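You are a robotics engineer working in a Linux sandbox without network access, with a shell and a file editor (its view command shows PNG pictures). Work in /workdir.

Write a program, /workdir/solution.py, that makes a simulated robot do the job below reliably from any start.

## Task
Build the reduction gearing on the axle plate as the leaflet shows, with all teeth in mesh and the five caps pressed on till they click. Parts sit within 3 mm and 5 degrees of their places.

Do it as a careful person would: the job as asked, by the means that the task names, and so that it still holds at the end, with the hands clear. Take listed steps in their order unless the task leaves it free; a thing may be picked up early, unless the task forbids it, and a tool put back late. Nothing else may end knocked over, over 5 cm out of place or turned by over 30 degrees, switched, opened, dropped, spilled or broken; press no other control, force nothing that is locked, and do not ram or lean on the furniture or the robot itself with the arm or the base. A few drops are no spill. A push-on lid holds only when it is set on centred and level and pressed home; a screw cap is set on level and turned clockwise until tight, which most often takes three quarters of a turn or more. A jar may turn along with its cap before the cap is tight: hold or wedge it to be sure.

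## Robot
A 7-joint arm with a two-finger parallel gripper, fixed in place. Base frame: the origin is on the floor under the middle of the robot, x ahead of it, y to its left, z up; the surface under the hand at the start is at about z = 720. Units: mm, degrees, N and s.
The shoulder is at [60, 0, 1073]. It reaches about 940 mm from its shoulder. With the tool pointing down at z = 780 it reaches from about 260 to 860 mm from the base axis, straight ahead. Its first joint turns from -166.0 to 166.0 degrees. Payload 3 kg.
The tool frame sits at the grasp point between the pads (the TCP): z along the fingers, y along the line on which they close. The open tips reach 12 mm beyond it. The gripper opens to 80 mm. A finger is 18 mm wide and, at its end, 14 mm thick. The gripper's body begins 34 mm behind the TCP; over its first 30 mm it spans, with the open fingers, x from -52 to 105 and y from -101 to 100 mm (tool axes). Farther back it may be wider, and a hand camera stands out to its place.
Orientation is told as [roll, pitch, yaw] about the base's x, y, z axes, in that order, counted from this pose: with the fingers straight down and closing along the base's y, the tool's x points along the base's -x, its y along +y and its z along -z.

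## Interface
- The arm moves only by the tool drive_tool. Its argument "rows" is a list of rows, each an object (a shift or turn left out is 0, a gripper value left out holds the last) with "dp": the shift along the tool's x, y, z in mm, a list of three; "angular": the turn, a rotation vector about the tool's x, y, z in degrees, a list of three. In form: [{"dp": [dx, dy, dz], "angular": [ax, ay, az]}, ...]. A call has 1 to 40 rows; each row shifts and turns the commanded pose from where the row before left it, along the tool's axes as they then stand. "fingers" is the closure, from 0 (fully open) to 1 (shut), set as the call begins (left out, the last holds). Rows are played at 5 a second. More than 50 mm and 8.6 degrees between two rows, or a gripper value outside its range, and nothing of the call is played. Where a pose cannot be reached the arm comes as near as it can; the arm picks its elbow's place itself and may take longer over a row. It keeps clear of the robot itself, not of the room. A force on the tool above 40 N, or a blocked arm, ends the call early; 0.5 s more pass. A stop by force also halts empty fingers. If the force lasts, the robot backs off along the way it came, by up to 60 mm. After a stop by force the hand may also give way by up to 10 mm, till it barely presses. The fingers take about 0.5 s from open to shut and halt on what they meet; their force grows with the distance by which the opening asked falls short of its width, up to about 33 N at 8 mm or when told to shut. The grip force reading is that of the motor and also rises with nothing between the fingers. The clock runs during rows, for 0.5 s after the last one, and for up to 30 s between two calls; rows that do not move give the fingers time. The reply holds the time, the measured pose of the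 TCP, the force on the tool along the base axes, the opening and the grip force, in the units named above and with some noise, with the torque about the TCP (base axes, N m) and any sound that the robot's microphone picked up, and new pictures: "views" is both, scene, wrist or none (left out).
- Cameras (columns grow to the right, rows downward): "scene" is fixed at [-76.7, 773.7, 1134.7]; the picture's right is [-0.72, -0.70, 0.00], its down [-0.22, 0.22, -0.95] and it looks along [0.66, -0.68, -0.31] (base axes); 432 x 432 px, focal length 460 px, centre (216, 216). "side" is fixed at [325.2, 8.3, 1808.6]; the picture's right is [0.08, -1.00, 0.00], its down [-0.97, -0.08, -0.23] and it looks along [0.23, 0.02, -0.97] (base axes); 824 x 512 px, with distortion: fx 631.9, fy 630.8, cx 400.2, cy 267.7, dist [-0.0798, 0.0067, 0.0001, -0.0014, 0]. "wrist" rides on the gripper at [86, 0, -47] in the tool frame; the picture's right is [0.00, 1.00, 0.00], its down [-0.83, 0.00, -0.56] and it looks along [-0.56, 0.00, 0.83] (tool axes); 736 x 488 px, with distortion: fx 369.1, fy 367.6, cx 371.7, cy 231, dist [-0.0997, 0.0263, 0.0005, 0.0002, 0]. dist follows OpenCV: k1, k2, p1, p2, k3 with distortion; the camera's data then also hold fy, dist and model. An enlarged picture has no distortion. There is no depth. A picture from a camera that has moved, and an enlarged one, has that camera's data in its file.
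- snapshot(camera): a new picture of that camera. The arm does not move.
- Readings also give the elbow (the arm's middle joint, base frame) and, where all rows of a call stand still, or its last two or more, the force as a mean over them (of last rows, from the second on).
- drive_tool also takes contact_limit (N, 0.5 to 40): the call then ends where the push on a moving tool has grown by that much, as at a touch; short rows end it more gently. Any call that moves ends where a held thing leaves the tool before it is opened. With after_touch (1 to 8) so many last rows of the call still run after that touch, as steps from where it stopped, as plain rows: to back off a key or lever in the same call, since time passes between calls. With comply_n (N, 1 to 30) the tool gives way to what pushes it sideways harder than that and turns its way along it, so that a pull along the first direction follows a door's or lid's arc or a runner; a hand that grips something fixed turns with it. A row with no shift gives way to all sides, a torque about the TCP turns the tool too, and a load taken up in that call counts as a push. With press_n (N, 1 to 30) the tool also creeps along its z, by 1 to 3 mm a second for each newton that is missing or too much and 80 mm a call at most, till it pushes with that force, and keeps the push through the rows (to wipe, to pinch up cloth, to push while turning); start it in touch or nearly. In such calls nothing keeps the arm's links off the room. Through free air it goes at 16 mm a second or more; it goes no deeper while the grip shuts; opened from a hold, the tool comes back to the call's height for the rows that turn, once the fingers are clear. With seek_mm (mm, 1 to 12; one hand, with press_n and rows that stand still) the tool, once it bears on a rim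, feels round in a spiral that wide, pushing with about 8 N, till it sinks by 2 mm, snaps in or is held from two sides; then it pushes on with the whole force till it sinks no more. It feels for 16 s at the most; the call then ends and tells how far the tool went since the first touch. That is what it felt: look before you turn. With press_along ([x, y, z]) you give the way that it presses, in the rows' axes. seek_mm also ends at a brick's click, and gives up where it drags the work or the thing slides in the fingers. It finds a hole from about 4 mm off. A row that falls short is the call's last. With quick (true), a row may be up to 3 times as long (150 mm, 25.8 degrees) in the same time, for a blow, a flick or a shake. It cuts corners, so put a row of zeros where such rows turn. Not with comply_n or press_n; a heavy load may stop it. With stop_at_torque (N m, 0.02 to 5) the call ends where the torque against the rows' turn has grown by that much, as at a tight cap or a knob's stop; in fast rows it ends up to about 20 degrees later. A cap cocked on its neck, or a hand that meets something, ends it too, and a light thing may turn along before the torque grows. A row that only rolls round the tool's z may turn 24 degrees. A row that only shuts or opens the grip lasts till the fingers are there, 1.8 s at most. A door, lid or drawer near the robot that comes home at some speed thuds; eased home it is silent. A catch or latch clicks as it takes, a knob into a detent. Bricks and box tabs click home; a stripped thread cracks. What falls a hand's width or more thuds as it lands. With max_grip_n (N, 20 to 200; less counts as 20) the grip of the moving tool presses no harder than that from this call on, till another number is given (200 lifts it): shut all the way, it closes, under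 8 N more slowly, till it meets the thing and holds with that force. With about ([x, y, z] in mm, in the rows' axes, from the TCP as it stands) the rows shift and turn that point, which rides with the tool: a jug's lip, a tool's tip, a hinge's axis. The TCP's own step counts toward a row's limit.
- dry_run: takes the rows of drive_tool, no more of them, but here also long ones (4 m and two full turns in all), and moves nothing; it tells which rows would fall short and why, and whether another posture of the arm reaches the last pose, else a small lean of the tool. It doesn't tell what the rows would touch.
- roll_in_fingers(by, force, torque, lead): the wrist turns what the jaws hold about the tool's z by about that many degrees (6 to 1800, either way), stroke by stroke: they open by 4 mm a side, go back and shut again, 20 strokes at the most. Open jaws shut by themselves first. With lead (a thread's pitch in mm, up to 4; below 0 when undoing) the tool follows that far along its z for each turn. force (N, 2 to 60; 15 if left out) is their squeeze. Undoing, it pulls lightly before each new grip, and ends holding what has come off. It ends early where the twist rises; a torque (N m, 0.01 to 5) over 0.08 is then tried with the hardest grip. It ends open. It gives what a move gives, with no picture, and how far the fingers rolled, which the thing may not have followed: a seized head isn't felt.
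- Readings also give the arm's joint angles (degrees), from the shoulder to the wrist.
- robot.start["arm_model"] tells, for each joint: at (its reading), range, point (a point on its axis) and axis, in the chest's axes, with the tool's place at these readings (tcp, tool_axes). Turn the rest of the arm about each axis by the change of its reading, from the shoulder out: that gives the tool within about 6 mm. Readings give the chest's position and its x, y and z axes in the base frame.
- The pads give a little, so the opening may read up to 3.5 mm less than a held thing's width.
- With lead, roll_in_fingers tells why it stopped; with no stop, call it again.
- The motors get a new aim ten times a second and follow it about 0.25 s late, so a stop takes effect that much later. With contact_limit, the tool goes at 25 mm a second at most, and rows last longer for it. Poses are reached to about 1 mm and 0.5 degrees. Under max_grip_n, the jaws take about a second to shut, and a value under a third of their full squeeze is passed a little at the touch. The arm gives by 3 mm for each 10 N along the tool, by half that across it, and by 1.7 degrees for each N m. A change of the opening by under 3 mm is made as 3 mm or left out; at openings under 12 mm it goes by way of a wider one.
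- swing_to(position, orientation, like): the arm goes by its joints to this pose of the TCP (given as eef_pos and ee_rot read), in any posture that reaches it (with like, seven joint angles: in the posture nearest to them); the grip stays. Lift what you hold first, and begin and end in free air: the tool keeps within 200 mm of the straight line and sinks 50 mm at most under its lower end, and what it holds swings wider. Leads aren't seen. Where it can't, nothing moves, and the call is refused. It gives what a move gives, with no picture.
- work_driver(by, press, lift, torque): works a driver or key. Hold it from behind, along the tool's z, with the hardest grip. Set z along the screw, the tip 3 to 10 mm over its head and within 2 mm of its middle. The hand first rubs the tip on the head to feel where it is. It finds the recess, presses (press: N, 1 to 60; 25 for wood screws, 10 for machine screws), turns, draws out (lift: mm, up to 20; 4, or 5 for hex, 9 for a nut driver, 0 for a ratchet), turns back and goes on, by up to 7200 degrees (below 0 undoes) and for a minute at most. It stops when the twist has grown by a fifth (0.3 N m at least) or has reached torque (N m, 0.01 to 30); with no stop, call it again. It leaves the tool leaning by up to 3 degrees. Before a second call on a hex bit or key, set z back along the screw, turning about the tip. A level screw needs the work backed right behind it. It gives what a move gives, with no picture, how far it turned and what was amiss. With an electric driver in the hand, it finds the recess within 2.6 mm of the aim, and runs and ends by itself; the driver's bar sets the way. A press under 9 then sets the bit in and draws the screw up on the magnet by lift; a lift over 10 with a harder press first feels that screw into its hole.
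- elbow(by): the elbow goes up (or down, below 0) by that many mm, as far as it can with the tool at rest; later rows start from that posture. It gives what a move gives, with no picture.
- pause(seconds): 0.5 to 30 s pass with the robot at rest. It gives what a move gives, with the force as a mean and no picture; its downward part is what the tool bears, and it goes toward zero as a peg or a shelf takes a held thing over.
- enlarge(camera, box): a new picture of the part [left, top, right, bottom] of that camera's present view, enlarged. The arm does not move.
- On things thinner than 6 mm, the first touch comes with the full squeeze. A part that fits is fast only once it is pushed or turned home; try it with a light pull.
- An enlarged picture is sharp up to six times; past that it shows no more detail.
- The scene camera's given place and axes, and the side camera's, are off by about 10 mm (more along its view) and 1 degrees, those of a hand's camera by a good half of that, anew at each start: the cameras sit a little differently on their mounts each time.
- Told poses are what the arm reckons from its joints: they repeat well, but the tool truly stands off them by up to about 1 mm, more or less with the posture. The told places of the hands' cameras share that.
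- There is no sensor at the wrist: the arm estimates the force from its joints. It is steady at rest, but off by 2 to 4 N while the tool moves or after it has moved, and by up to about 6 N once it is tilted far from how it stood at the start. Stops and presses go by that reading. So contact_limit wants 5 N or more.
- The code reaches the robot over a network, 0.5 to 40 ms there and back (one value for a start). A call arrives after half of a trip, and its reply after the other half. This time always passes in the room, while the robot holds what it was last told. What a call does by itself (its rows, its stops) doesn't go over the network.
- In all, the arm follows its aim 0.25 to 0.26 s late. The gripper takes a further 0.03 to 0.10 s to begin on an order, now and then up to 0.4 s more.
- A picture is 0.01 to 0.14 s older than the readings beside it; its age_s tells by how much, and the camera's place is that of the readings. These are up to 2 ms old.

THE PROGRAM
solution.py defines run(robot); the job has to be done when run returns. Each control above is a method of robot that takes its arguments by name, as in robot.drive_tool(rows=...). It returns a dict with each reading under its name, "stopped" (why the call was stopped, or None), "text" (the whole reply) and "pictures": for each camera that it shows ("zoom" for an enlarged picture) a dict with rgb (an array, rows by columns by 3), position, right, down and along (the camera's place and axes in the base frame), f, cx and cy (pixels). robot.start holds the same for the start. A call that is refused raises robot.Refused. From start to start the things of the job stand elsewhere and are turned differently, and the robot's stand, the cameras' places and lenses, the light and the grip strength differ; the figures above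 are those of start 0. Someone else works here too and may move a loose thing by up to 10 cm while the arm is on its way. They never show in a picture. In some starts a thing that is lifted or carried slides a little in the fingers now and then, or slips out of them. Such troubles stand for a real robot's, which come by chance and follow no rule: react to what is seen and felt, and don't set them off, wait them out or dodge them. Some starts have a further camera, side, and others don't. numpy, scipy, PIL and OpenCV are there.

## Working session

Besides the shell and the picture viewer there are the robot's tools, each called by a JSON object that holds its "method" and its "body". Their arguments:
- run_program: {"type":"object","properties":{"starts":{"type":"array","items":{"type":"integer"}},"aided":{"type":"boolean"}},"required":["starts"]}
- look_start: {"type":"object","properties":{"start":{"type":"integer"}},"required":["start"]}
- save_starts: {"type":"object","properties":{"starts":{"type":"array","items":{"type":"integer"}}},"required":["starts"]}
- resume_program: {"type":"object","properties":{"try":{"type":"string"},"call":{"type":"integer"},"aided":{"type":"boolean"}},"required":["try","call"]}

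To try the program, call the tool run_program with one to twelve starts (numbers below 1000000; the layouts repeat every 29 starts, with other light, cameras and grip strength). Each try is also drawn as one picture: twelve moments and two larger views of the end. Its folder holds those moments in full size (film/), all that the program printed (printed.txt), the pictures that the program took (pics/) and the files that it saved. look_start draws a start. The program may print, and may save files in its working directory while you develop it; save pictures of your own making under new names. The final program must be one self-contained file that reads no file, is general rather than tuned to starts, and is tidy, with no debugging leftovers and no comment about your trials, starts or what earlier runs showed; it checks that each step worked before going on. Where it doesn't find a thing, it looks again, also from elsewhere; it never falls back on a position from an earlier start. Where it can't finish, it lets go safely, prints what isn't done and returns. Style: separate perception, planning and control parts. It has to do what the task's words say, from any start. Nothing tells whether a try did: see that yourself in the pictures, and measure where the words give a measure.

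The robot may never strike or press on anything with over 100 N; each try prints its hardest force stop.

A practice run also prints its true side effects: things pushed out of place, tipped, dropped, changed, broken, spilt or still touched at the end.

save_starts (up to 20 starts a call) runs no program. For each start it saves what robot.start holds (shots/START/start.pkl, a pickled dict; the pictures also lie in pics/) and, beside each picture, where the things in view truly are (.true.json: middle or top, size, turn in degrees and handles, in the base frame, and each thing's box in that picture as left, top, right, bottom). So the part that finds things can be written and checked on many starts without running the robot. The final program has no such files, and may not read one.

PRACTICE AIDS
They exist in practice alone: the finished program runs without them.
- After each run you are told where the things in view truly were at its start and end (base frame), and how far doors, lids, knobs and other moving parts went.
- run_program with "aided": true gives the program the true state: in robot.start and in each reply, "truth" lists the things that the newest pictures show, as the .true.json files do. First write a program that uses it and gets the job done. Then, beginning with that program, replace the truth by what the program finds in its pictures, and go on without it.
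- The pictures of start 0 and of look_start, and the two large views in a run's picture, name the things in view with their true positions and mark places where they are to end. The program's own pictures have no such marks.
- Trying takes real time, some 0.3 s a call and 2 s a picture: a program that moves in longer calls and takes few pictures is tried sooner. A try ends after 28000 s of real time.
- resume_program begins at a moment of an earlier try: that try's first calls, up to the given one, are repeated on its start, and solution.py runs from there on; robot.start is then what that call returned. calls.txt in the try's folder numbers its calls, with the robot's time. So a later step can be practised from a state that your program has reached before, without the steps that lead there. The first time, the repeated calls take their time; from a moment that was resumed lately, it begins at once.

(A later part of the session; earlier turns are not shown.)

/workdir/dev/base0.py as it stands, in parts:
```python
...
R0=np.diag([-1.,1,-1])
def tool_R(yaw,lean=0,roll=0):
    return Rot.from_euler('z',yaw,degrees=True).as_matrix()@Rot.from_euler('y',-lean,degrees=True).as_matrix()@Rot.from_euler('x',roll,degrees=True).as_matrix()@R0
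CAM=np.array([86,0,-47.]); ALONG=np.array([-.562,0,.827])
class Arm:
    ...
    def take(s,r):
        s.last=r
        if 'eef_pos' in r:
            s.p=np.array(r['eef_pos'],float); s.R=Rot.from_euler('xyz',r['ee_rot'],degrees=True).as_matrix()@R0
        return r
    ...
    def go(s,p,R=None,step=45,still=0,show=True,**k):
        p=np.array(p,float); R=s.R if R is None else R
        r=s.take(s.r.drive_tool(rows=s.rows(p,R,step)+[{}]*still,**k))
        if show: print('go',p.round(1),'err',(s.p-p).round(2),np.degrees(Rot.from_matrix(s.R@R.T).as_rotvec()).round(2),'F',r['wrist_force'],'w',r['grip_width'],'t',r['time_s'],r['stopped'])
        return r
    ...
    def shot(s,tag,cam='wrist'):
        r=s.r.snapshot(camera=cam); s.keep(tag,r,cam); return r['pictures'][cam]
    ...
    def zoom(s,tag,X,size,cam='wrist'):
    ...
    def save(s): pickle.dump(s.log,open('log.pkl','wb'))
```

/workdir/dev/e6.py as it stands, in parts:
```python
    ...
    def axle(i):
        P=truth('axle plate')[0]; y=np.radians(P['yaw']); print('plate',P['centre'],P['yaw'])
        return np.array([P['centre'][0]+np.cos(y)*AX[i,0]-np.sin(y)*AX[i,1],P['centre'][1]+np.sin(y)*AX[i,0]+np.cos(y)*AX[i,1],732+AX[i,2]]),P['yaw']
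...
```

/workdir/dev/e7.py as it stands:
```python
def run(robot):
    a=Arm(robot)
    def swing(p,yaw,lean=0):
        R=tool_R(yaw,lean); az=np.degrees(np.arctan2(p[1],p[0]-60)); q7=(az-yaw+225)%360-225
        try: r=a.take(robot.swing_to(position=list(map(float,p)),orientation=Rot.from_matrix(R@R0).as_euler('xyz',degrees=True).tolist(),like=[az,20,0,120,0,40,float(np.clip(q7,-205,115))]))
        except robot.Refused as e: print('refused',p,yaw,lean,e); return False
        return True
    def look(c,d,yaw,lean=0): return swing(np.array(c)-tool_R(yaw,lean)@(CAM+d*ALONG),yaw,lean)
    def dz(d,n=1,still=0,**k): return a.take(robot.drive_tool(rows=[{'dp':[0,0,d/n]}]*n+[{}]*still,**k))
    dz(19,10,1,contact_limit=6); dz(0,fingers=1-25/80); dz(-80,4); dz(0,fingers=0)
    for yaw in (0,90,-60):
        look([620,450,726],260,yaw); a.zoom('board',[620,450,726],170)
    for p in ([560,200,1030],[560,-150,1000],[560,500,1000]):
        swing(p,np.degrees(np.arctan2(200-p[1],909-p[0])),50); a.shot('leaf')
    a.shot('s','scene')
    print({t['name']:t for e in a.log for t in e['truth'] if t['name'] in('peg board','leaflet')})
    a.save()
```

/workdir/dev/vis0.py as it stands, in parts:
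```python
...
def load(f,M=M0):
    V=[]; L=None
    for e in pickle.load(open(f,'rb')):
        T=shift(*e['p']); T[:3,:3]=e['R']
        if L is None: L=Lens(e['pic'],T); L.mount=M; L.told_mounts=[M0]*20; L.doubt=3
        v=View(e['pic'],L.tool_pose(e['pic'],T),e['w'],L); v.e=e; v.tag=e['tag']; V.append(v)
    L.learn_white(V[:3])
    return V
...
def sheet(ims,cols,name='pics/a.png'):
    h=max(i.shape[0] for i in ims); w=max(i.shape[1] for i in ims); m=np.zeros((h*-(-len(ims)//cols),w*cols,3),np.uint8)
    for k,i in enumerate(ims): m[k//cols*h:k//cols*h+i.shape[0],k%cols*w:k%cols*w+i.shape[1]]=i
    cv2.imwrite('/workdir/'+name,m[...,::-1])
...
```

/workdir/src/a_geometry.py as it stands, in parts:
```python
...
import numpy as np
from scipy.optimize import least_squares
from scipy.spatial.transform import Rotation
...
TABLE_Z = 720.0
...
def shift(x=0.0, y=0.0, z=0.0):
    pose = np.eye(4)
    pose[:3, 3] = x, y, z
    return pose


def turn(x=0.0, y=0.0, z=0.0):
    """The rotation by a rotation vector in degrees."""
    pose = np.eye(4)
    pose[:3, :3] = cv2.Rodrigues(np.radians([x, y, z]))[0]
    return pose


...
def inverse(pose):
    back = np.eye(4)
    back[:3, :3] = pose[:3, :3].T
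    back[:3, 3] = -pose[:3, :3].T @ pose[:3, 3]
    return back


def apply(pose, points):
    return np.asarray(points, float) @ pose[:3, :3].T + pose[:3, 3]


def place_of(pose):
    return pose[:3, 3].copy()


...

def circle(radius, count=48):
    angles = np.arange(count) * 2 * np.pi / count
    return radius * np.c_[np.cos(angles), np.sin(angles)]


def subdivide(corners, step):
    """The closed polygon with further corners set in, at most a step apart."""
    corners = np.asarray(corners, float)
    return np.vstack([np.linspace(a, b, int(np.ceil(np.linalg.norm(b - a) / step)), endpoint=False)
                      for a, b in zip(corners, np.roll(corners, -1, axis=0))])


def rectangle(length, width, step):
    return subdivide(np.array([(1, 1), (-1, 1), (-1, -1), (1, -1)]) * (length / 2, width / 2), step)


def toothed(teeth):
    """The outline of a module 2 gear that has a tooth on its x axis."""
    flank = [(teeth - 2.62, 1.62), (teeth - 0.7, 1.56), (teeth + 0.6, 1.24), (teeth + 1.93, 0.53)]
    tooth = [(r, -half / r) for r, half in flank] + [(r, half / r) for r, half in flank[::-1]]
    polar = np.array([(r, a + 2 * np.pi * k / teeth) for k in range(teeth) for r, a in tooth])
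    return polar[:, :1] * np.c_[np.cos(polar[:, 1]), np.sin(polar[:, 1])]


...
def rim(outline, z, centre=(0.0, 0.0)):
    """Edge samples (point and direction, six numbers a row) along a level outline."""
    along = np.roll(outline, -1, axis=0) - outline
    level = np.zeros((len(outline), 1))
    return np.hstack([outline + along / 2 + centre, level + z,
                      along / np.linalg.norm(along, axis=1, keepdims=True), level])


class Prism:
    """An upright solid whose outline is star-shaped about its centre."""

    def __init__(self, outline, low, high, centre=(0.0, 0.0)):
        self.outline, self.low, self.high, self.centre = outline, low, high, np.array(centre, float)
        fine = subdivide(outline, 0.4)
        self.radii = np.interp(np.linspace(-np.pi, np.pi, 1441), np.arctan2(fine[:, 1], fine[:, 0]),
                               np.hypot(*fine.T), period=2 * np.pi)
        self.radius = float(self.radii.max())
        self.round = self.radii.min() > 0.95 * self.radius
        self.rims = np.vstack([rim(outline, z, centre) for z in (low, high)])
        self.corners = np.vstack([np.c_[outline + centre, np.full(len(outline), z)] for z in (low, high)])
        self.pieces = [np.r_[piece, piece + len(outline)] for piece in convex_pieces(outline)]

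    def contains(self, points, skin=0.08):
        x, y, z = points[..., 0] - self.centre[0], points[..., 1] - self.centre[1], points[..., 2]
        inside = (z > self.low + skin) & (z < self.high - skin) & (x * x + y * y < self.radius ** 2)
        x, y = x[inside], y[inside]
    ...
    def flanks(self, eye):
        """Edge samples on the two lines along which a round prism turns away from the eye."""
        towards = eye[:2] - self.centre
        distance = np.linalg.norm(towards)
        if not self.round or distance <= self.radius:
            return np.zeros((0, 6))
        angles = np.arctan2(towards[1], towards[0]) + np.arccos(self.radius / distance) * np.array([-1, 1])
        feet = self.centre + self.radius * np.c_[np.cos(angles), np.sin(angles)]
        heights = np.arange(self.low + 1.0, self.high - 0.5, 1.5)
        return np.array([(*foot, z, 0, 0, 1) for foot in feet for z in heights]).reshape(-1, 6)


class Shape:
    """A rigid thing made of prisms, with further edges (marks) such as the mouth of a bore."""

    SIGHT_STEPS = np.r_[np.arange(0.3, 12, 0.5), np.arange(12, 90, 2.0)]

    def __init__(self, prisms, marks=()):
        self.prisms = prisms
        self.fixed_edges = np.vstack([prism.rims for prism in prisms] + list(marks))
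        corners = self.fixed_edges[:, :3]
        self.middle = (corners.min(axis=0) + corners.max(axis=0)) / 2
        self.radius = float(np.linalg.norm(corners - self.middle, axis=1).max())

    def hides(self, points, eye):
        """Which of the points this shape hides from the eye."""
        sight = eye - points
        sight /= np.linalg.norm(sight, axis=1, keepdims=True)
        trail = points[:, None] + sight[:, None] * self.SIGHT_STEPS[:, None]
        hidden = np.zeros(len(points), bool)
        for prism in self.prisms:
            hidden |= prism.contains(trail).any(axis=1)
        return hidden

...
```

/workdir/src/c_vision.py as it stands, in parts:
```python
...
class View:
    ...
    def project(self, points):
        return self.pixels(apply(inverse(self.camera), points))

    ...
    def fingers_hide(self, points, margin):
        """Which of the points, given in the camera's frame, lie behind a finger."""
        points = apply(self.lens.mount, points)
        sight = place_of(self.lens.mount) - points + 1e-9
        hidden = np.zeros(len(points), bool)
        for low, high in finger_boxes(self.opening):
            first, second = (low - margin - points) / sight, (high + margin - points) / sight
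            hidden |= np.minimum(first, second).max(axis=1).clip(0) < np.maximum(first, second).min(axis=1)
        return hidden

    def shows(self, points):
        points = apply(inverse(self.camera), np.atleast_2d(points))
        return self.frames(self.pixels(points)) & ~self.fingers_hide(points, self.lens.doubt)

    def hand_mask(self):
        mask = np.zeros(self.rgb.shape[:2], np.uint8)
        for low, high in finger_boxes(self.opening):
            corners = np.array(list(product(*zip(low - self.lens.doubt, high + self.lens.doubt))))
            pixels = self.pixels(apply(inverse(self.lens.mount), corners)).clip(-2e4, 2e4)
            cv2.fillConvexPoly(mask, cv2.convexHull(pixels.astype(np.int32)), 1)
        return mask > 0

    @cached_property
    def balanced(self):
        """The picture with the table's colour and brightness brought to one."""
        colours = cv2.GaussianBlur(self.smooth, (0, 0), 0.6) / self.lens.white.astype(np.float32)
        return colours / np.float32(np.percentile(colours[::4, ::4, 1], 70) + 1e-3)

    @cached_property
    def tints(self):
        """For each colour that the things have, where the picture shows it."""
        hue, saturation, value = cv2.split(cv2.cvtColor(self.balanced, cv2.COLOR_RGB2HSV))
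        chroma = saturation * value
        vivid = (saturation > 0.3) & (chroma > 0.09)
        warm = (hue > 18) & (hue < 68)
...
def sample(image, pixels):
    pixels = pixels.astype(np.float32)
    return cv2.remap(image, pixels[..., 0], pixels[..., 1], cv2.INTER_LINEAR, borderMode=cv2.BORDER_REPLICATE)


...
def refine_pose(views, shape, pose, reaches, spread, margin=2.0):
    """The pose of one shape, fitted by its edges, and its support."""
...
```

{"method": "resume_program", "body": {"try": "010_start1", "call": 228, "aided": true}}

```text
start 1: the program crashed; ended at 266 s after 5 calls; force stops 0; side effects: none; picture: runs/013_start1/film.png
truly, at the start (base frame, mm): axle plate middle [680.0, 205.0, 756.0], turned -5.0 degrees; short spacer middle [739.0, 355.0, 725.0], turned 7.0 degrees; short spacer middle [489.0, 383.0, 725.0], turned 122.0 degrees; medium spacer middle [407.0, 206.0, 729.0], turned -155.0 degrees; long spacer middle [540.0, 248.0, 733.0], turned 68.0 degrees; extra long spacer middle [662.0, 310.0, 737.0], turned 144.0 degrees; hand crank middle [401.0, 371.0, 749.0], turned 104.0 degrees; red gear middle [576.0, 84.0, 727.0], turned 94.0 degrees; yellow gear middle [654.0, 73.0, 727.0], turned 15.0 degrees; green gear middle [502.0, 67.0, 727.0], turned -118.0 degrees; blue gear middle [584.0, -87.0, 727.0], turned 92.0 degrees; axle cap middle [429.0, 124.0, 727.0], turned -42.0 degrees; axle cap middle [641.0, -35.0, 727.0], turned 76.0 degrees; axle cap middle [484.0, -82.0, 727.0], turned 102.0 degrees; axle cap middle [646.0, -99.0, 727.0], turned -69.0 degrees; axle cap middle [664.0, -166.0, 727.0], turned 52.0 degrees
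truly, at the end (base frame, mm): axle plate middle [680.0, 205.0, 756.0], turned -5.0 degrees; short spacer middle [628.0, 203.0, 738.0], turned 3.0 degrees; short spacer middle [658.0, 214.0, 738.0], turned 106.0 degrees; long spacer middle [722.0, 209.0, 746.0], turned 63.0 degrees; extra long spacer middle [755.0, 190.0, 750.0], turned 152.0 degrees; hand crank middle [615.0, 203.0, 772.0], turned -2.0 degrees; red gear middle [658.0, 214.0, 750.0], turned 149.0 degrees; yellow gear middle [688.0, 196.0, 758.0], turned -6.0 degrees; green gear middle [722.0, 209.0, 766.0], turned -93.0 degrees; blue gear middle [755.0, 190.0, 774.0], turned 101.0 degrees; axle cap middle [628.0, 203.0, 791.0], turned -47.0 degrees; axle cap middle [641.0, -35.0, 727.0], turned 76.0 degrees; axle cap middle [484.0, -82.0, 727.0], turned 102.0 degrees; axle cap middle [646.0, -99.0, 727.0], turned -69.0 degrees; axle cap middle [664.0, -166.0, 727.0], turned 52.0 degrees; peg board middle [620.0, 450.0, 735.0], turned -90.0 degrees
Traceback (most recent call last):
  File "solution.py", line 57, in run
    look([620,450,726],260,yaw); a.zoom('board',[620,450,726],170)
                                 ~~~~~~^^^^^^^^^^^^^^^^^^^^^^^^^^^
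  File "solution.py", line 44, in zoom
    r=s.r.enlarge(camera=cam,box=[int(round(x)) for x in np.clip((u[0]-h*asp,u[1]-h,u[0]+h*asp,u[1]+h),0,s.r.start['pictures'][cam]['rgb'].shape[1::-1]*2)]); s.keep(tag,r,'zoom'); return r
                                                                                                         ~~~~~~~~~~~~~~~~~~~~~^^^^^
KeyError: 'wrist'
```

```bash
cd /workdir && python - <<'EOF'
import sys; sys.path.insert(0,'/workdir/dev')
from vis0 import *
L=pickle.load(open('runs/013_start1/log.pkl','rb'))
sheet([cv2.resize(e['pic']['rgb'],None,fx=.75,fy=.75,interpolation=cv2.INTER_AREA) for e in L[:6]],3)
EOF
```

```text
Traceback (most recent call last):
  File "<stdin>", line 3, in <module>
FileNotFoundError: [Errno 2] No such file or directory: 'runs/013_start1/log.pkl'
```

View /workdir/pics/a.png

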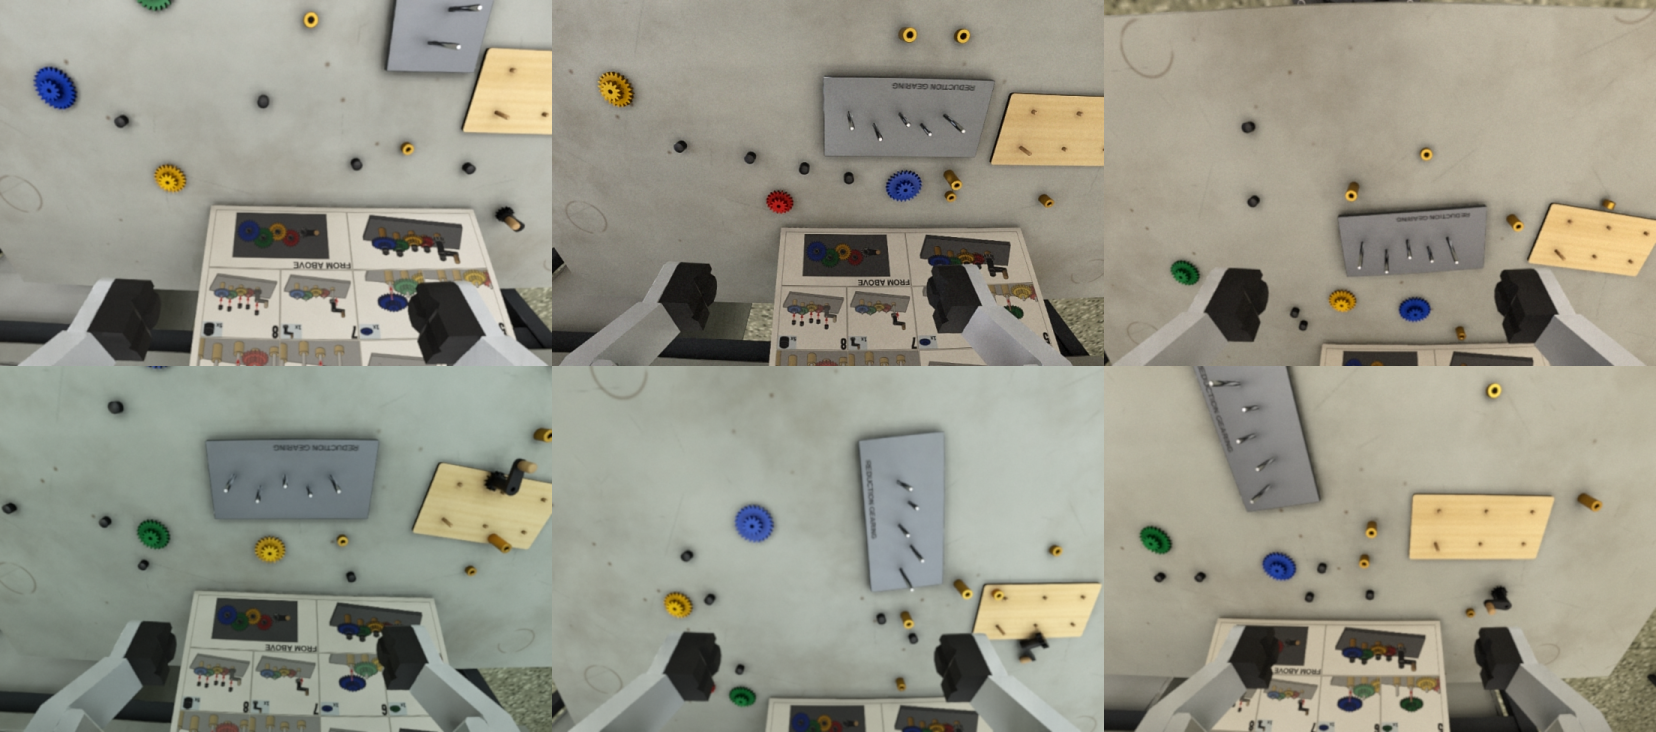

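```bash
cd /workdir && sed -i "s/s.r.start\['pictures'\]\[cam\]\['rgb'\].shape\[1::-1\]\*2/(736,488)*2/" dev/base0.py && cat dev/base0.py dev/e7.py > solution.py
```

```text
(no output)
```

{"method": "resume_program", "body": {"try": "010_start1", "call": 228, "aided": true}}

```text
start 1: the program ran to its end; ended at 288 s after 17 calls; force stops 0; side effects: none; picture: runs/014_start1/film.png
truly, at the start (base frame, mm): axle plate middle [680.0, 205.0, 756.0], turned -5.0 degrees; short spacer middle [739.0, 355.0, 725.0], turned 7.0 degrees; short spacer middle [489.0, 383.0, 725.0], turned 122.0 degrees; medium spacer middle [407.0, 206.0, 729.0], turned -155.0 degrees; long spacer middle [540.0, 248.0, 733.0], turned 68.0 degrees; extra long spacer middle [662.0, 310.0, 737.0], turned 144.0 degrees; hand crank middle [401.0, 371.0, 749.0], turned 104.0 degrees; red gear middle [576.0, 84.0, 727.0], turned 94.0 degrees; yellow gear middle [654.0, 73.0, 727.0], turned 15.0 degrees; green gear middle [502.0, 67.0, 727.0], turned -118.0 degrees; blue gear middle [584.0, -87.0, 727.0], turned 92.0 degrees; axle cap middle [429.0, 124.0, 727.0], turned -42.0 degrees; axle cap middle [641.0, -35.0, 727.0], turned 76.0 degrees; axle cap middle [484.0, -82.0, 727.0], turned 102.0 degrees; axle cap middle [646.0, -99.0, 727.0], turned -69.0 degrees; axle cap middle [664.0, -166.0, 727.0], turned 52.0 degrees
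truly, at the end (base frame, mm): axle plate middle [680.0, 205.0, 756.0], turned -5.0 degrees; short spacer middle [628.0, 203.0, 738.0], turned 3.0 degrees; short spacer middle [658.0, 214.0, 738.0], turned 106.0 degrees; medium spacer middle [688.0, 197.0, 742.0], turned 177.0 degrees; long spacer middle [722.0, 209.0, 746.0], turned 63.0 degrees; extra long spacer middle [755.0, 190.0, 750.0], turned 152.0 degrees; hand crank middle [615.0, 203.0, 772.0], turned -2.0 degrees; red gear middle [658.0, 214.0, 750.0], turned 149.0 degrees; yellow gear middle [688.0, 196.0, 758.0], turned -6.0 degrees; green gear middle [722.0, 209.0, 766.0], turned -93.0 degrees; blue gear middle [755.0, 190.0, 774.0], turned 101.0 degrees; axle cap middle [628.0, 203.0, 791.0], turned -47.0 degrees; axle cap middle [641.0, -35.0, 727.0], turned 76.0 degrees; axle cap middle [484.0, -82.0, 727.0], turned 102.0 degrees; axle cap middle [646.0, -99.0, 727.0], turned -69.0 degrees; axle cap middle [664.0, -166.0, 727.0], turned 52.0 degrees
{'peg board': {'name': 'peg board', 'centre': [620.0, 450.0, 735.0], 'size': [208.0, 108.0, 30.0], 'yaw': -90.0, 'tilt': 0, 'foot_top_z': [720.0, 750.0]}, 'leaflet': {'name': 'leaflet', 'centre': [909.0, 200.0, 853.0], 'size': [420.0, 193.0, 265.0], 'yaw': -90.0, 'tilt': 0, 'foot_top_z': [720.0, 985.0]}}
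```

```bash
cd /workdir && python - <<'EOF'
import sys; sys.path.insert(0,'/workdir/dev')
from vis0 import *
V=load('runs/014_start1/log.pkl')[:6]
B=shift(620,450,720)@turn(z=-90)
ims=[]
for v in V[:3]:
    sh=Shape([Prism(rectangle(208,108,4),0,6)])
    P,s=refine_pose([v],sh,B,[10,8,5,3,2,1],[20,20,20,1,1,5]); print(s,(P-B)[:3,3])
    # rectified top view, 3 px/mm
    g=np.stack(np.meshgrid(np.arange(-120,120,1/3),np.arange(70,-70,-1/3)),-1); X=apply(P,np.concatenate([g,np.full(g.shape[:2]+(1,),6)],-1))
    im=sample(v.rgb,v.project(X)).copy()
    for x in (-70,0,70):
        for y in (-28,28): cv2.drawMarker(im,(int((x+120)*3),int((70-y)*3)),(255,0,255),0,8)
    ims.append(im[:,40:-40])
ims+=[cv2.resize(v.rgb,None,fx=.86,fy=.86,interpolation=cv2.INTER_AREA) for v in V[3:]]
sheet(ims,3)
EOF
```

```text
0.9523809552192688 [3.69 5.07 6.63]
0.9679999947547913 [-4.86  4.31  6.85]
0.7052631378173828 [ 5.63 -1.72  6.73]
```

View /workdir/pics/a.png

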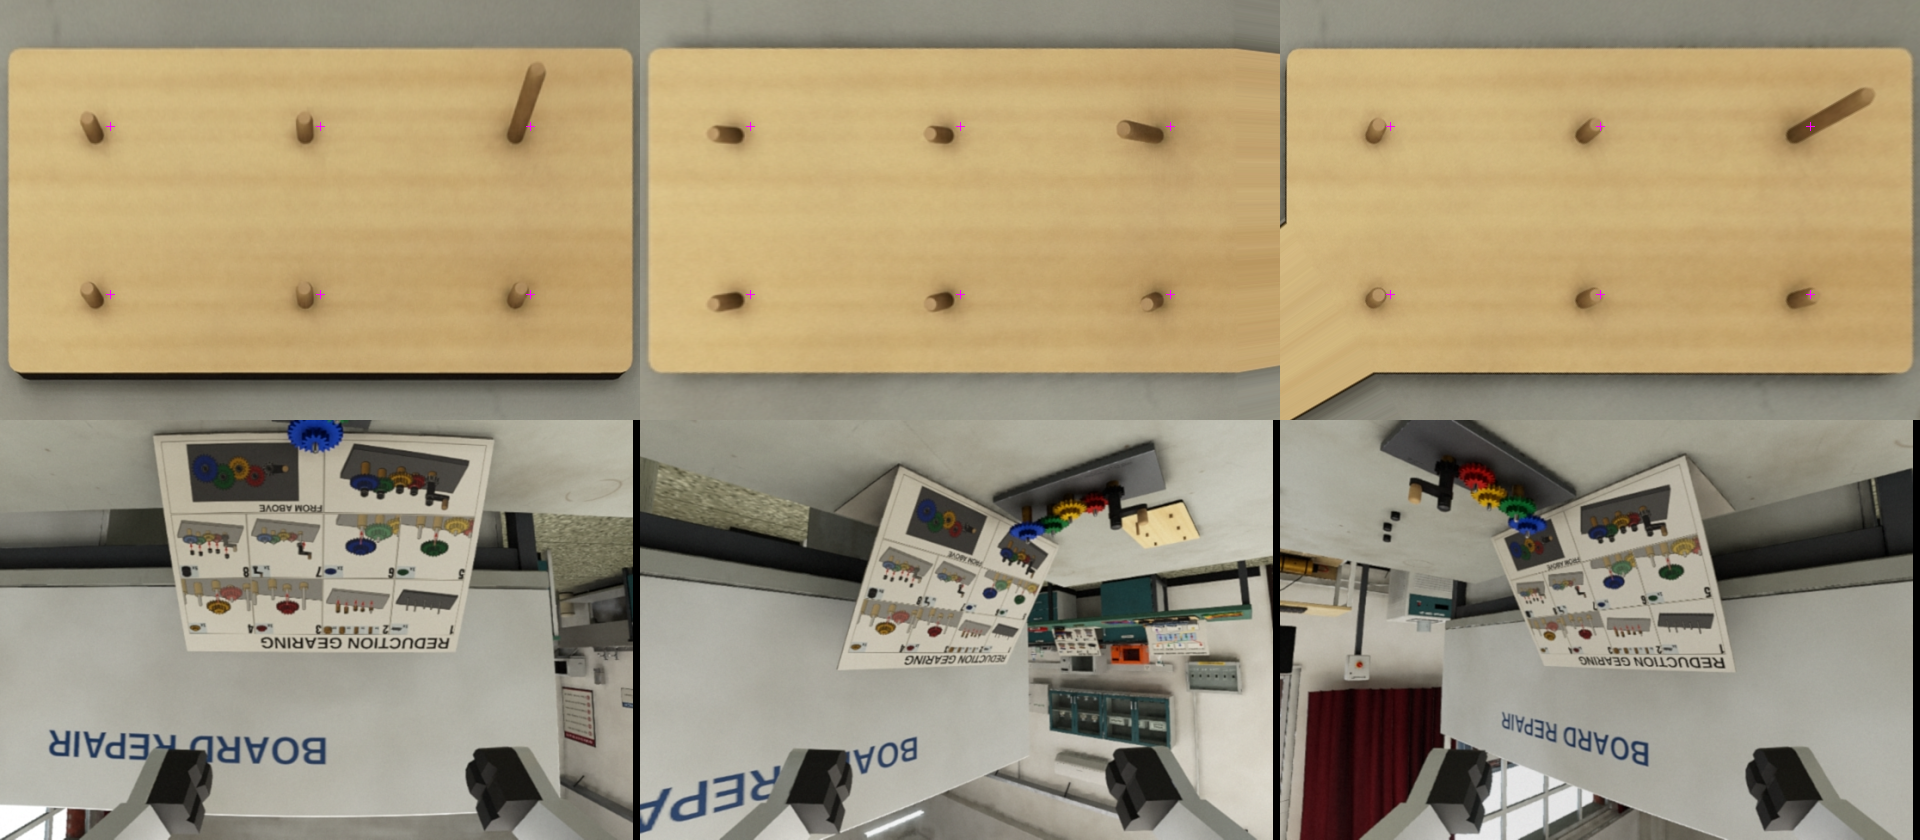

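```bash
cd /workdir && cat > dev/e8.py <<'EOF'
def run(robot):
    a=Arm(robot)
    print({k:(v if k!='joints' else [(j['range']) for j in v]) for k,v in robot.start['arm_model'].items()})
    def swing(p,R):
        try: a.take(robot.swing_to(position=list(map(float,p)),orientation=Rot.from_matrix(R@R0).as_euler('xyz',degrees=True).tolist(),like=a.last['joint angles']))
        except robot.Refused as e: print('refused',e); return False
        return True
    P=np.array([400,-130,860.]); swing(P,tool_R(-20))
    for yaw,lean,roll in ((70,35,0),(70,45,0),(70,58,0),(70,70,0),(70,0,0),(-20,0,0),(-110,0,0),(-110,-55,0),(-110,-65,0),(-110,-75,0),(-110,-85,0),(-110,0,0),(-20,0,0),(-20,0,30),(-20,0,45)):
        R=tool_R(yaw,lean,roll)
        if not swing(P,R) or not(lean or roll): continue
        r=a.go([*P[:2],725],R,step=4,show=False,contact_limit=7)
        print(lean,roll,'h',round(a.p[2]-720,1),'down in tool',(a.R.T@[0,0,-1]).round(3),np.round(r['joint angles']),bool(r['stopped']))
        a.go(P,R,show=False)
    for x,y,lean in ((540,-100,18),(540,150,18),(540,400,18)):
        swing([x,y,1030],tool_R(0,lean)); a.shot('leaf')
    a.save()
EOF
cat dev/base0.py dev/e8.py > solution.py
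```

```text
(no output)
```

{"method": "run_program", "body": {"starts": [13], "aided": true}}

```text
start 13: the program ran to its end; ended at 103 s after 42 calls; force stops 1, the hardest at 40 N; side effects: none; picture: runs/015_start13/film.png
truly, at the start (base frame, mm): axle plate middle [573.0, -54.0, 756.0], turned 8.0 degrees; short spacer middle [893.0, 264.0, 725.0], turned -7.0 degrees; short spacer middle [531.0, 237.0, 725.0], turned -14.0 degrees; medium spacer middle [776.0, 75.0, 729.0], turned 58.0 degrees; long spacer middle [717.0, 87.0, 733.0], turned -124.0 degrees; extra long spacer middle [669.0, 402.0, 737.0], turned 118.0 degrees; hand crank middle [845.0, 296.0, 749.0], turned 82.0 degrees; red gear middle [699.0, -393.0, 727.0], turned 111.0 degrees; yellow gear middle [618.0, -420.0, 727.0], turned -115.0 degrees; green gear middle [742.0, -267.0, 727.0], turned 132.0 degrees; blue gear middle [792.0, -67.0, 727.0], turned 25.0 degrees; axle cap middle [848.0, 82.0, 727.0], turned -15.0 degrees; axle cap middle [792.0, 5.0, 727.0], turned -63.0 degrees; axle cap middle [854.0, -24.0, 727.0], turned -67.0 degrees; axle cap middle [815.0, -288.0, 727.0], turned -13.0 degrees; axle cap middle [813.0, -211.0, 727.0], turned 104.0 degrees
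truly, at the end (base frame, mm): axle plate middle [573.0, -54.0, 756.0], turned 8.0 degrees; short spacer middle [893.0, 264.0, 725.0], turned -7.0 degrees; short spacer middle [531.0, 237.0, 725.0], turned -14.0 degrees; medium spacer middle [776.0, 75.0, 729.0], turned 58.0 degrees; long spacer middle [717.0, 87.0, 733.0], turned -124.0 degrees; extra long spacer middle [669.0, 402.0, 737.0], turned 118.0 degrees; hand crank middle [845.0, 296.0, 749.0], turned 82.0 degrees; red gear middle [699.0, -393.0, 727.0], turned 111.0 degrees; yellow gear middle [618.0, -420.0, 727.0], turned -115.0 degrees; green gear middle [742.0, -267.0, 727.0], turned 132.0 degrees; blue gear middle [792.0, -67.0, 727.0], turned 25.0 degrees; axle cap middle [848.0, 82.0, 727.0], turned -15.0 degrees; axle cap middle [792.0, 5.0, 727.0], turned -63.0 degrees; axle cap middle [854.0, -24.0, 727.0], turned -67.0 degrees; axle cap middle [815.0, -288.0, 727.0], turned -13.0 degrees; axle cap middle [813.0, -211.0, 727.0], turned 104.0 degrees
{'at': [26.87, 0.65, 1.11, 133.77, -0.03, 45.61, 28.03], 'range': [[-164.0, 164.0], [-99.0, 99.0], [-164.0, 164.0], [6.0, 174.0], [-164.0, 164.0], [-33.0, 179.0], [-209.0, 119.0]], 'point': [[60.0, 0.0, 0.0], [60.0, 0.0, 0.0], [63.2, 1.6, 316.0], [136.1, 40.3, 315.0], [429.2, 196.1, 105.2], [429.2, 196.1, 105.2], [506.9, 237.4, -1.9]], 'axis': [[0.0, 0.0, 1.0], [-0.4519, 0.8921, 0.0], [0.0102, 0.0052, 0.9999], [-0.4692, 0.8831, 0.0002], [0.6307, 0.3352, -0.6999], [-0.4694, 0.883, -0.0001], [-0.0005, -0.0004, -1.0]], 'slides': [False, False, False, False, False, False, False], 'tcp': [506.9, 237.4, -101.9], 'tool_axes': [[-1.0, 0.0007, 0.0005], [0.0006, 1.0, -0.0004], [-0.0005, -0.0004, -1.0]]}
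35 0 h 15.3 down in tool [0.572 0.    0.82 ] [  58.  -77. -123.  146.  -73.   41.  -69.] True
45 0 h 32.6 down in tool [0.705 0.001 0.71 ] [  53.  -81. -122.  146.  -62.   44.  -80.] True
58 0 h 55.2 down in tool [ 0.844 -0.001  0.536] [  50.  -83. -121.  144.  -45.   47.  -93.] True
70 0 h 78.4 down in tool [ 0.938 -0.001  0.345] [  50.  -83. -120.  143.  -28.   51. -104.] True
-55 0 h 16.9 down in tool [-0.817  0.001  0.576] [  92.  -44. -138.  144.   34.   36.   29.] True
-65 0 h 28.0 down in tool [-0.906 -0.003  0.423] [  87.  -48. -138.  140.   32.   46.   27.] True
-75 0 h 38.3 down in tool [-0.965 -0.001  0.262] [  83.  -53. -138.  137.   29.   54.   28.] True
-85 0 h 47.7 down in tool [-0.996 -0.     0.089] [  79.  -60. -138.  133.   27.   62.   29.] True
0 30 h 37.7 down in tool [-0.002 -0.497  0.868] [  80.  -43. -129.  154.  -29.   15.   -3.] True
0 45 h 47.1 down in tool [ 0.003 -0.707  0.707] [  67.  -56. -123.  151.  -23.   26.  -15.] True
```

```bash
cd /workdir && grep -v -E "s (swing_to|drive_tool|snapshot)$" runs/015_start13/calls.txt | cut -c1-120 | head -14
cat > src/b_models.py <<'EOF'
from a_geometry import *  # BUILD


@dataclass(frozen=True)
class Waist:
    """An upright stretch of a part that the pads can close on, along the listed directions."""
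    low: float
    high: float
    width: float
    directions: range = range(0, 360, 10)
    centre: tuple = (0.0, 0.0)


@dataclass(frozen=True, eq=False)
class Kind:
    """A sort of part. It is mounted by its first waist; period is the turn after which it looks the same."""
    name: str
    tint: str
    shape: Shape
    height: float
    waists: tuple
    teeth: int = 0
    period: float = 0.0
    reversible: bool = False


PINION_TEETH = 12


def spacer_kind(name, length):
    shape = Shape([Prism(circle(8), 0.6, length - 0.6), Prism(circle(7.4), 0, length)],
                  [rim(circle(4.2, 24), z) for z in (0, length)])
    return Kind(f"{name} spacer", "yellow", shape, length, (Waist(0, length, 16),), reversible=True)


def gear_kind(tint, teeth):
    shape = Shape([Prism(toothed(teeth), 0, 6), Prism(toothed(PINION_TEETH), 6, 15)],
                  [rim(circle(3.2, 24), z) for z in (0, 15)])
    waists = (Waist(6, 15, 27.3, range(15, 360, 30)), Waist(0, 6, 2 * teeth + 3.8))
    return Kind(f"{tint} gear", tint, shape, 15, waists, teeth, 360 / np.gcd(teeth, PINION_TEETH))


def crank_kind():
    ends = np.vstack([circle(9, 28) + (16, 0), circle(7, 24) - (16, 0)]).astype(np.float32)
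    lever = subdivide(cv2.convexHull(ends)[:, 0], 2.2)
    shape = Shape([Prism(toothed(PINION_TEETH), 0, 9), Prism(circle(8), 9, 33), Prism(lever, 33, 39, (-16, 0)),
                   Prism(circle(6, 24), 42, 56, (-32, 0), tinted=False),
                   Prism(circle(4, 12), 39, 58, (-32, 0), tinted=False, sharp=False)],
                  [rim(circle(3.2, 24), z) for z in (0, 39)])
    waists = (Waist(22, 39, 18, range(90, 360, 180)), Waist(42, 56, 12, centre=(-32, 0)), Waist(9, 33, 16))
    return Kind("hand crank", "black", shape, 39, waists, PINION_TEETH, 360)


def cap_kind():
    shape = Shape([Prism(circle(7.5), 0, 12), Prism(circle(6.4, 24), 12, 13.1, sharp=False),
                   Prism(circle(4, 24), 13.1, 13.8, sharp=False)], [rim(circle(3.2, 24), 0)])
    return Kind("axle cap", "black", shape, 14, (Waist(0, 12, 15),))


SHORT, MEDIUM, LONG, EXTRA_LONG = (spacer_kind(*entry) for entry in
                                   (("short", 10), ("medium", 18), ("long", 26), ("extra long", 34)))
GEARS = [gear_kind(*entry) for entry in (("red", 20), ("yellow", 22), ("green", 24), ("blue", 26))]
CRANK, CAP = crank_kind(), cap_kind()
KINDS = [SHORT, MEDIUM, LONG, EXTRA_LONG, *GEARS, CRANK, CAP]

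# The leaflet's steps: which part goes on which axle.
STEPS = ([(kind, axle) for axle, kind in enumerate((SHORT, SHORT, MEDIUM, LONG, EXTRA_LONG))]
         + [(kind, axle) for axle, kind in enumerate(GEARS, start=1)] + [(CRANK, 0)]
         + [(CAP, axle) for axle in range(5)])

# Plate, board and leaflet have their origins on the table: under the middle, or at the middle of the foot.
PLATE_SIZE, BOARD_SIZE = (220, 110, 12), (208, 108, 6)
AXLE_TIPS = np.array([(-52, -7, 72), (-22.55, 6.74, 48), (8.72, -7.85, 56), (41.8, 7.58, 64), (76.7, -8.69, 72)])
FIRST_SEAT, CAP_DEPTH = 13.0, 9.0
PEGS = list(product((-75, -5, 65), (-30, 26)))
LEAFLET_SIZE, LEAFLET_SLOPE = (323, 420), 55.0

SLAB = Shape([Prism(rectangle(*PLATE_SIZE[:2], 4), 0, PLATE_SIZE[2])])
AXLES = Shape([Prism(circle(3, 16), PLATE_SIZE[2], z - 1.5, (x, y)) for x, y, z in AXLE_TIPS]
              + [Prism(circle(1.8, 16), z - 1.5, z, (x, y), sharp=False) for x, y, z in AXLE_TIPS],
              [rim(circle(1.8, 12), z, (x, y)) for x, y, z in AXLE_TIPS])
BOARD = Shape([Prism(rectangle(*BOARD_SIZE[:2], 4), 0, BOARD_SIZE[2])])
BOARD_PEGS = Shape([Prism(circle(2.7, 12), 6, 30 if peg == PEGS[-1] else 16, peg) for peg in PEGS])
SHEET = Shape([Prism(rectangle(*LEAFLET_SIZE, 8), -0.3, 0, (LEAFLET_SIZE[0] / 2, 0))])

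# The hand behind the fingers, as boxes (lowest and highest corner) in the tool's frame.
HAND_BOXES = np.array([[(-22, -101, -100), (22, 101, -34)], [(-52, -45, -100), (0, 45, -44)],
                       [(0, -25, -100), (98, 25, -51)], [(0, -25, -105), (111, 25, -68)],
                       [(-52, -52, -270), (52, 52, -100)]], float)
PAD_HALF_WIDTH, PAD_BACK, PAD_TIP, FULL_OPENING = 9.0, -6.5, 12.0, 80.0


def finger_boxes(opening):
    """The two fingers as boxes in the tool's frame."""
    finger = np.array([[(-9, 0, PAD_BACK), (9, 14, PAD_TIP)], [(-10, 4, -14), (10, 20, PAD_BACK)],
                       [(-11, 8, -35), (11, 27, -14)]]) + (0, opening / 2, 0)
    return np.vstack([finger, np.sort(finger * (1, -1, 1), axis=1)])


def grown(boxes, margin):
    return boxes + np.multiply([[-1], [1]], margin)


def box_corners(boxes):
    return boxes[:, list(product((0, 1), repeat=3)), (0, 1, 2)]


def leaving_distance(boxes, points, directions):
    """How far each point has to go along its direction to have all boxes behind it."""
    steps = 1 / (directions + 1e-9)
    farthest = np.full(len(points), -np.inf)
    for low, high in boxes:
        first, second = ((low - points) * steps).T, ((high - points) * steps).T
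        enter, leave = np.maximum.reduce(np.minimum(first, second)), np.minimum.reduce(np.maximum(first, second))
        farthest = np.where(enter < leave, np.maximum(farthest, leave), farthest)
    return farthest


@dataclass(eq=False)
class Part:
    kind: Kind
    pose: np.ndarray

    @property
    def middle(self):
        return apply(self.pose, self.kind.shape.middle)

    @property
    def points(self):
        return apply(self.pose, self.kind.shape.surface)


@dataclass(eq=False)
class Blob:
    """A lump of one colour that is not yet known as a part."""
    tint: str
    points: np.ndarray

    @property
    def middle(self):
        return self.points.mean(axis=0)


@dataclass
class World:
    """Where things are. The poses of mounted parts, listed for each axle, are in the plate's frame."""
    plate: np.ndarray = None
    board: np.ndarray = None
    leaflet: np.ndarray = None
    loose: list = field(default_factory=list)
    blobs: list = field(default_factory=list)
    stacks: list = field(default_factory=lambda: [[] for _ in AXLE_TIPS])

    def assembly(self):
        """The shapes on the plate, with their poses in its frame."""
        return [(SLAB, np.eye(4)), (AXLES, np.eye(4))] + [(part.kind.shape, part.pose)
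                                                           for stack in self.stacks for part in stack]

    def mounted(self):
        return [Part(part.kind, self.plate @ part.pose) for stack in self.stacks for part in stack]

    def furniture(self):
        """The shapes that aren't parts, with their poses."""
        things = [(SLAB, self.plate), (AXLES, self.plate), (BOARD, self.board), (BOARD_PEGS, self.board)]
        if self.leaflet is not None:
            things.append((SHEET, self.leaflet @ turn(y=-LEAFLET_SLOPE)))
        return [(shape, pose) for shape, pose in things if pose is not None]

    def obstacles(self, without=None):
        """Points on all that stands up from the floors, and along the floors' edges."""
        return np.vstack([np.zeros((0, 3))] + [apply(pose, shape.surface) for shape, pose in self.furniture()]
                         + [thing.points for thing in self.loose + self.blobs + self.mounted() if thing is not without])

    def floor(self, points, margin=0.0):
        """The height of the table, the board, the plate or the leaflet under each point."""
        height = np.zeros(np.shape(points)[:-1])
        for pose, size in ((self.board, BOARD_SIZE), (self.plate, PLATE_SIZE)):
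            if pose is not None:
                local = np.abs(apply(inverse(pose), points))
                over = (local[..., 0] < size[0] / 2 + margin) & (local[..., 1] < size[1] / 2 + margin)
                height = np.maximum(height, over * size[2])
        if self.leaflet is not None:
            local = apply(inverse(self.leaflet), points)
            over = np.abs(local[..., 1]) < LEAFLET_SIZE[1] / 2 + margin
            height = np.maximum(height, over * (local[..., 0] + margin) * np.tan(np.radians(LEAFLET_SLOPE)))
        return TABLE_Z + height

    def seat(self, kind, axle):
        """The pose in the plate's frame at which the next part on this axle is home."""
        x, y, tip = AXLE_TIPS[axle]
        stacked = FIRST_SEAT + sum(part.kind.height for part in self.stacks[axle])
        return shift(x, y, tip - CAP_DEPTH if kind is CAP else stacked)
EOF
python - <<'EOF'
import re
p='/workdir/src/a_geometry.py'; s=open(p).read()
s=s.replace('''    """An upright solid whose outline is star-shaped about its centre."""

    def __init__(self, outline, low, high, centre=(0.0, 0.0)):
        self.outline, self.low, self.high, self.centre = outline, low, high, np.array(centre, float)
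''','''    """An upright solid whose outline is star-shaped about its centre.

    A tinted one has its part's colour; one that isn't sharp stands for a rounding and shows no edges.
    """

    def __init__(self, outline, low, high, centre=(0.0, 0.0), tinted=True, sharp=True):
        self.outline, self.low, self.high, self.centre = outline, low, high, np.array(centre, float)
        self.tinted, self.sharp = tinted, sharp
''')
s=s.replace('''        if not self.round or distance <= self.radius:''','''        if not (self.round and self.sharp) or distance <= self.radius:''')
s=s.replace('''for foot in feet for z in heights]).reshape(-1, 6)
''','''for foot in feet for z in heights]).reshape(-1, 6)

    def surface(self):
        """Points on its wall and, unless it is wide enough to count as a floor, on its faces."""
        wall = subdivide(self.outline, 2.0)
        rings = [(1.0, z) for z in np.linspace(self.high, self.low, int((self.high - self.low) / 2.5) + 2)]
        if self.radius < 50:
            rings += product(np.arange(0, 1, 2.5 / self.radius), (self.high, self.low))
        return np.vstack([np.c_[wall * size + self.centre, np.full(len(wall), z)] for size, z in rings])
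''')
s=s.replace("[prism.rims for prism in prisms] + list(marks)","[prism.rims for prism in prisms if prism.sharp] + list(marks)")
s=s.replace('''    def hides(self, points, eye):''','''    @cached_property
    def surface(self):
        return thinned(np.vstack([prism.surface() for prism in self.prisms]), 2.0)

    def hides(self, points, eye):''')
s=s.replace('''def circle(radius''','''def thinned(points, step):
    return points[np.unique(np.rint(points / step), axis=0, return_index=True)[1]]


def circle(radius''')
s=s.replace("from scipy.optimize","from scipy import ndimage\nfrom scipy.optimize")
open(p,'w').write(s)
p='/workdir/src/c_vision.py'; s=open(p).read()
a=s.index("        sight = place_of(self.lens.mount) - points + 1e-9"); b=s.index("    def shows(")
s=s[:a]+"        return leaving_distance(grown(finger_boxes(self.opening), margin), points, place_of(self.lens.mount) - points) > 0\n\n"+s[b:]
s=s.replace('''    def hand_mask(self):
        mask = np.zeros(self.rgb.shape[:2], np.uint8)
        for low, high in finger_boxes(self.opening):
            corners = np.array(list(product(*zip(low - self.lens.doubt, high + self.lens.doubt))))
''','''    def hand_mask(self):
        mask = np.zeros(self.rgb.shape[:2], np.uint8)
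        for corners in box_corners(grown(finger_boxes(self.opening), self.lens.doubt)):
''')
open(p,'w').write(s)
EOF
cat > dev/e9.py <<'EOF'
def run(robot):
    a=Arm(robot)
    def swing(p,yaw,lean=0):
        R=tool_R(yaw,lean); az=np.degrees(np.arctan2(p[1],p[0]-60)); q7=(az-yaw+225)%360-225
        try: r=a.take(robot.swing_to(position=list(map(float,p)),orientation=Rot.from_matrix(R@R0).as_euler('xyz',degrees=True).tolist(),like=[az,20,0,120,0,40,float(np.clip(q7,-205,115))]))
        except robot.Refused as e: return False
        return True
    def look(c,d,yaw,lean=0): return swing(np.array(c)-tool_R(yaw,lean)@(CAM+d*ALONG),yaw,lean)
    for x,y,lean in ((400,420,-18),(400,100,-18),(400,-220,-18),(620,-220,-5),(620,100,-5),(620,420,-5),(560,380,15),(560,180,15),(560,-20,15)):
        swing([x,y,1030],0,lean); a.shot('survey')
    T=robot.start['truth']; T=T+[t for e in a.log for t in e['truth']]
    U={}
    for t in T: U[(t['name'],tuple(t['centre']))]=t
    T=list(U.values())
    g=min((t for t in T if 'gear' in t['name']),key=lambda t:abs(np.hypot(*t['centre'][:2])-520)); c=np.array(g['centre']); az=np.degrees(np.arctan2(c[1],c[0]-60))
    for dy,lean,d in ((-90,0,195),(0,0,195),(0,18,230),(90,0,195),(180,0,195),(180,-30,200)):
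        if look(c,d,az+dy,lean): a.zoom('cal',c,100); a.log[-1]['thing']=g
    for t in T:
        if t['name'] in('axle plate','leaflet','peg board'): continue
        c=np.array(t['centre']); az=np.degrees(np.arctan2(c[1],c[0]-60)); far=np.hypot(c[0]-60,c[1])>760
        for dy in (-35,35):
            if look(c,230 if far else 205,az+dy,18 if far else 5): a.zoom('part',c,100 if 'gear' in t['name'] or 'crank' in t['name'] else 70); a.log[-1]['thing']=t
    a.log[0]['all']=T; a.save()
EOF
cat dev/base0.py dev/e9.py > solution.py
```

```text
(no output)
```

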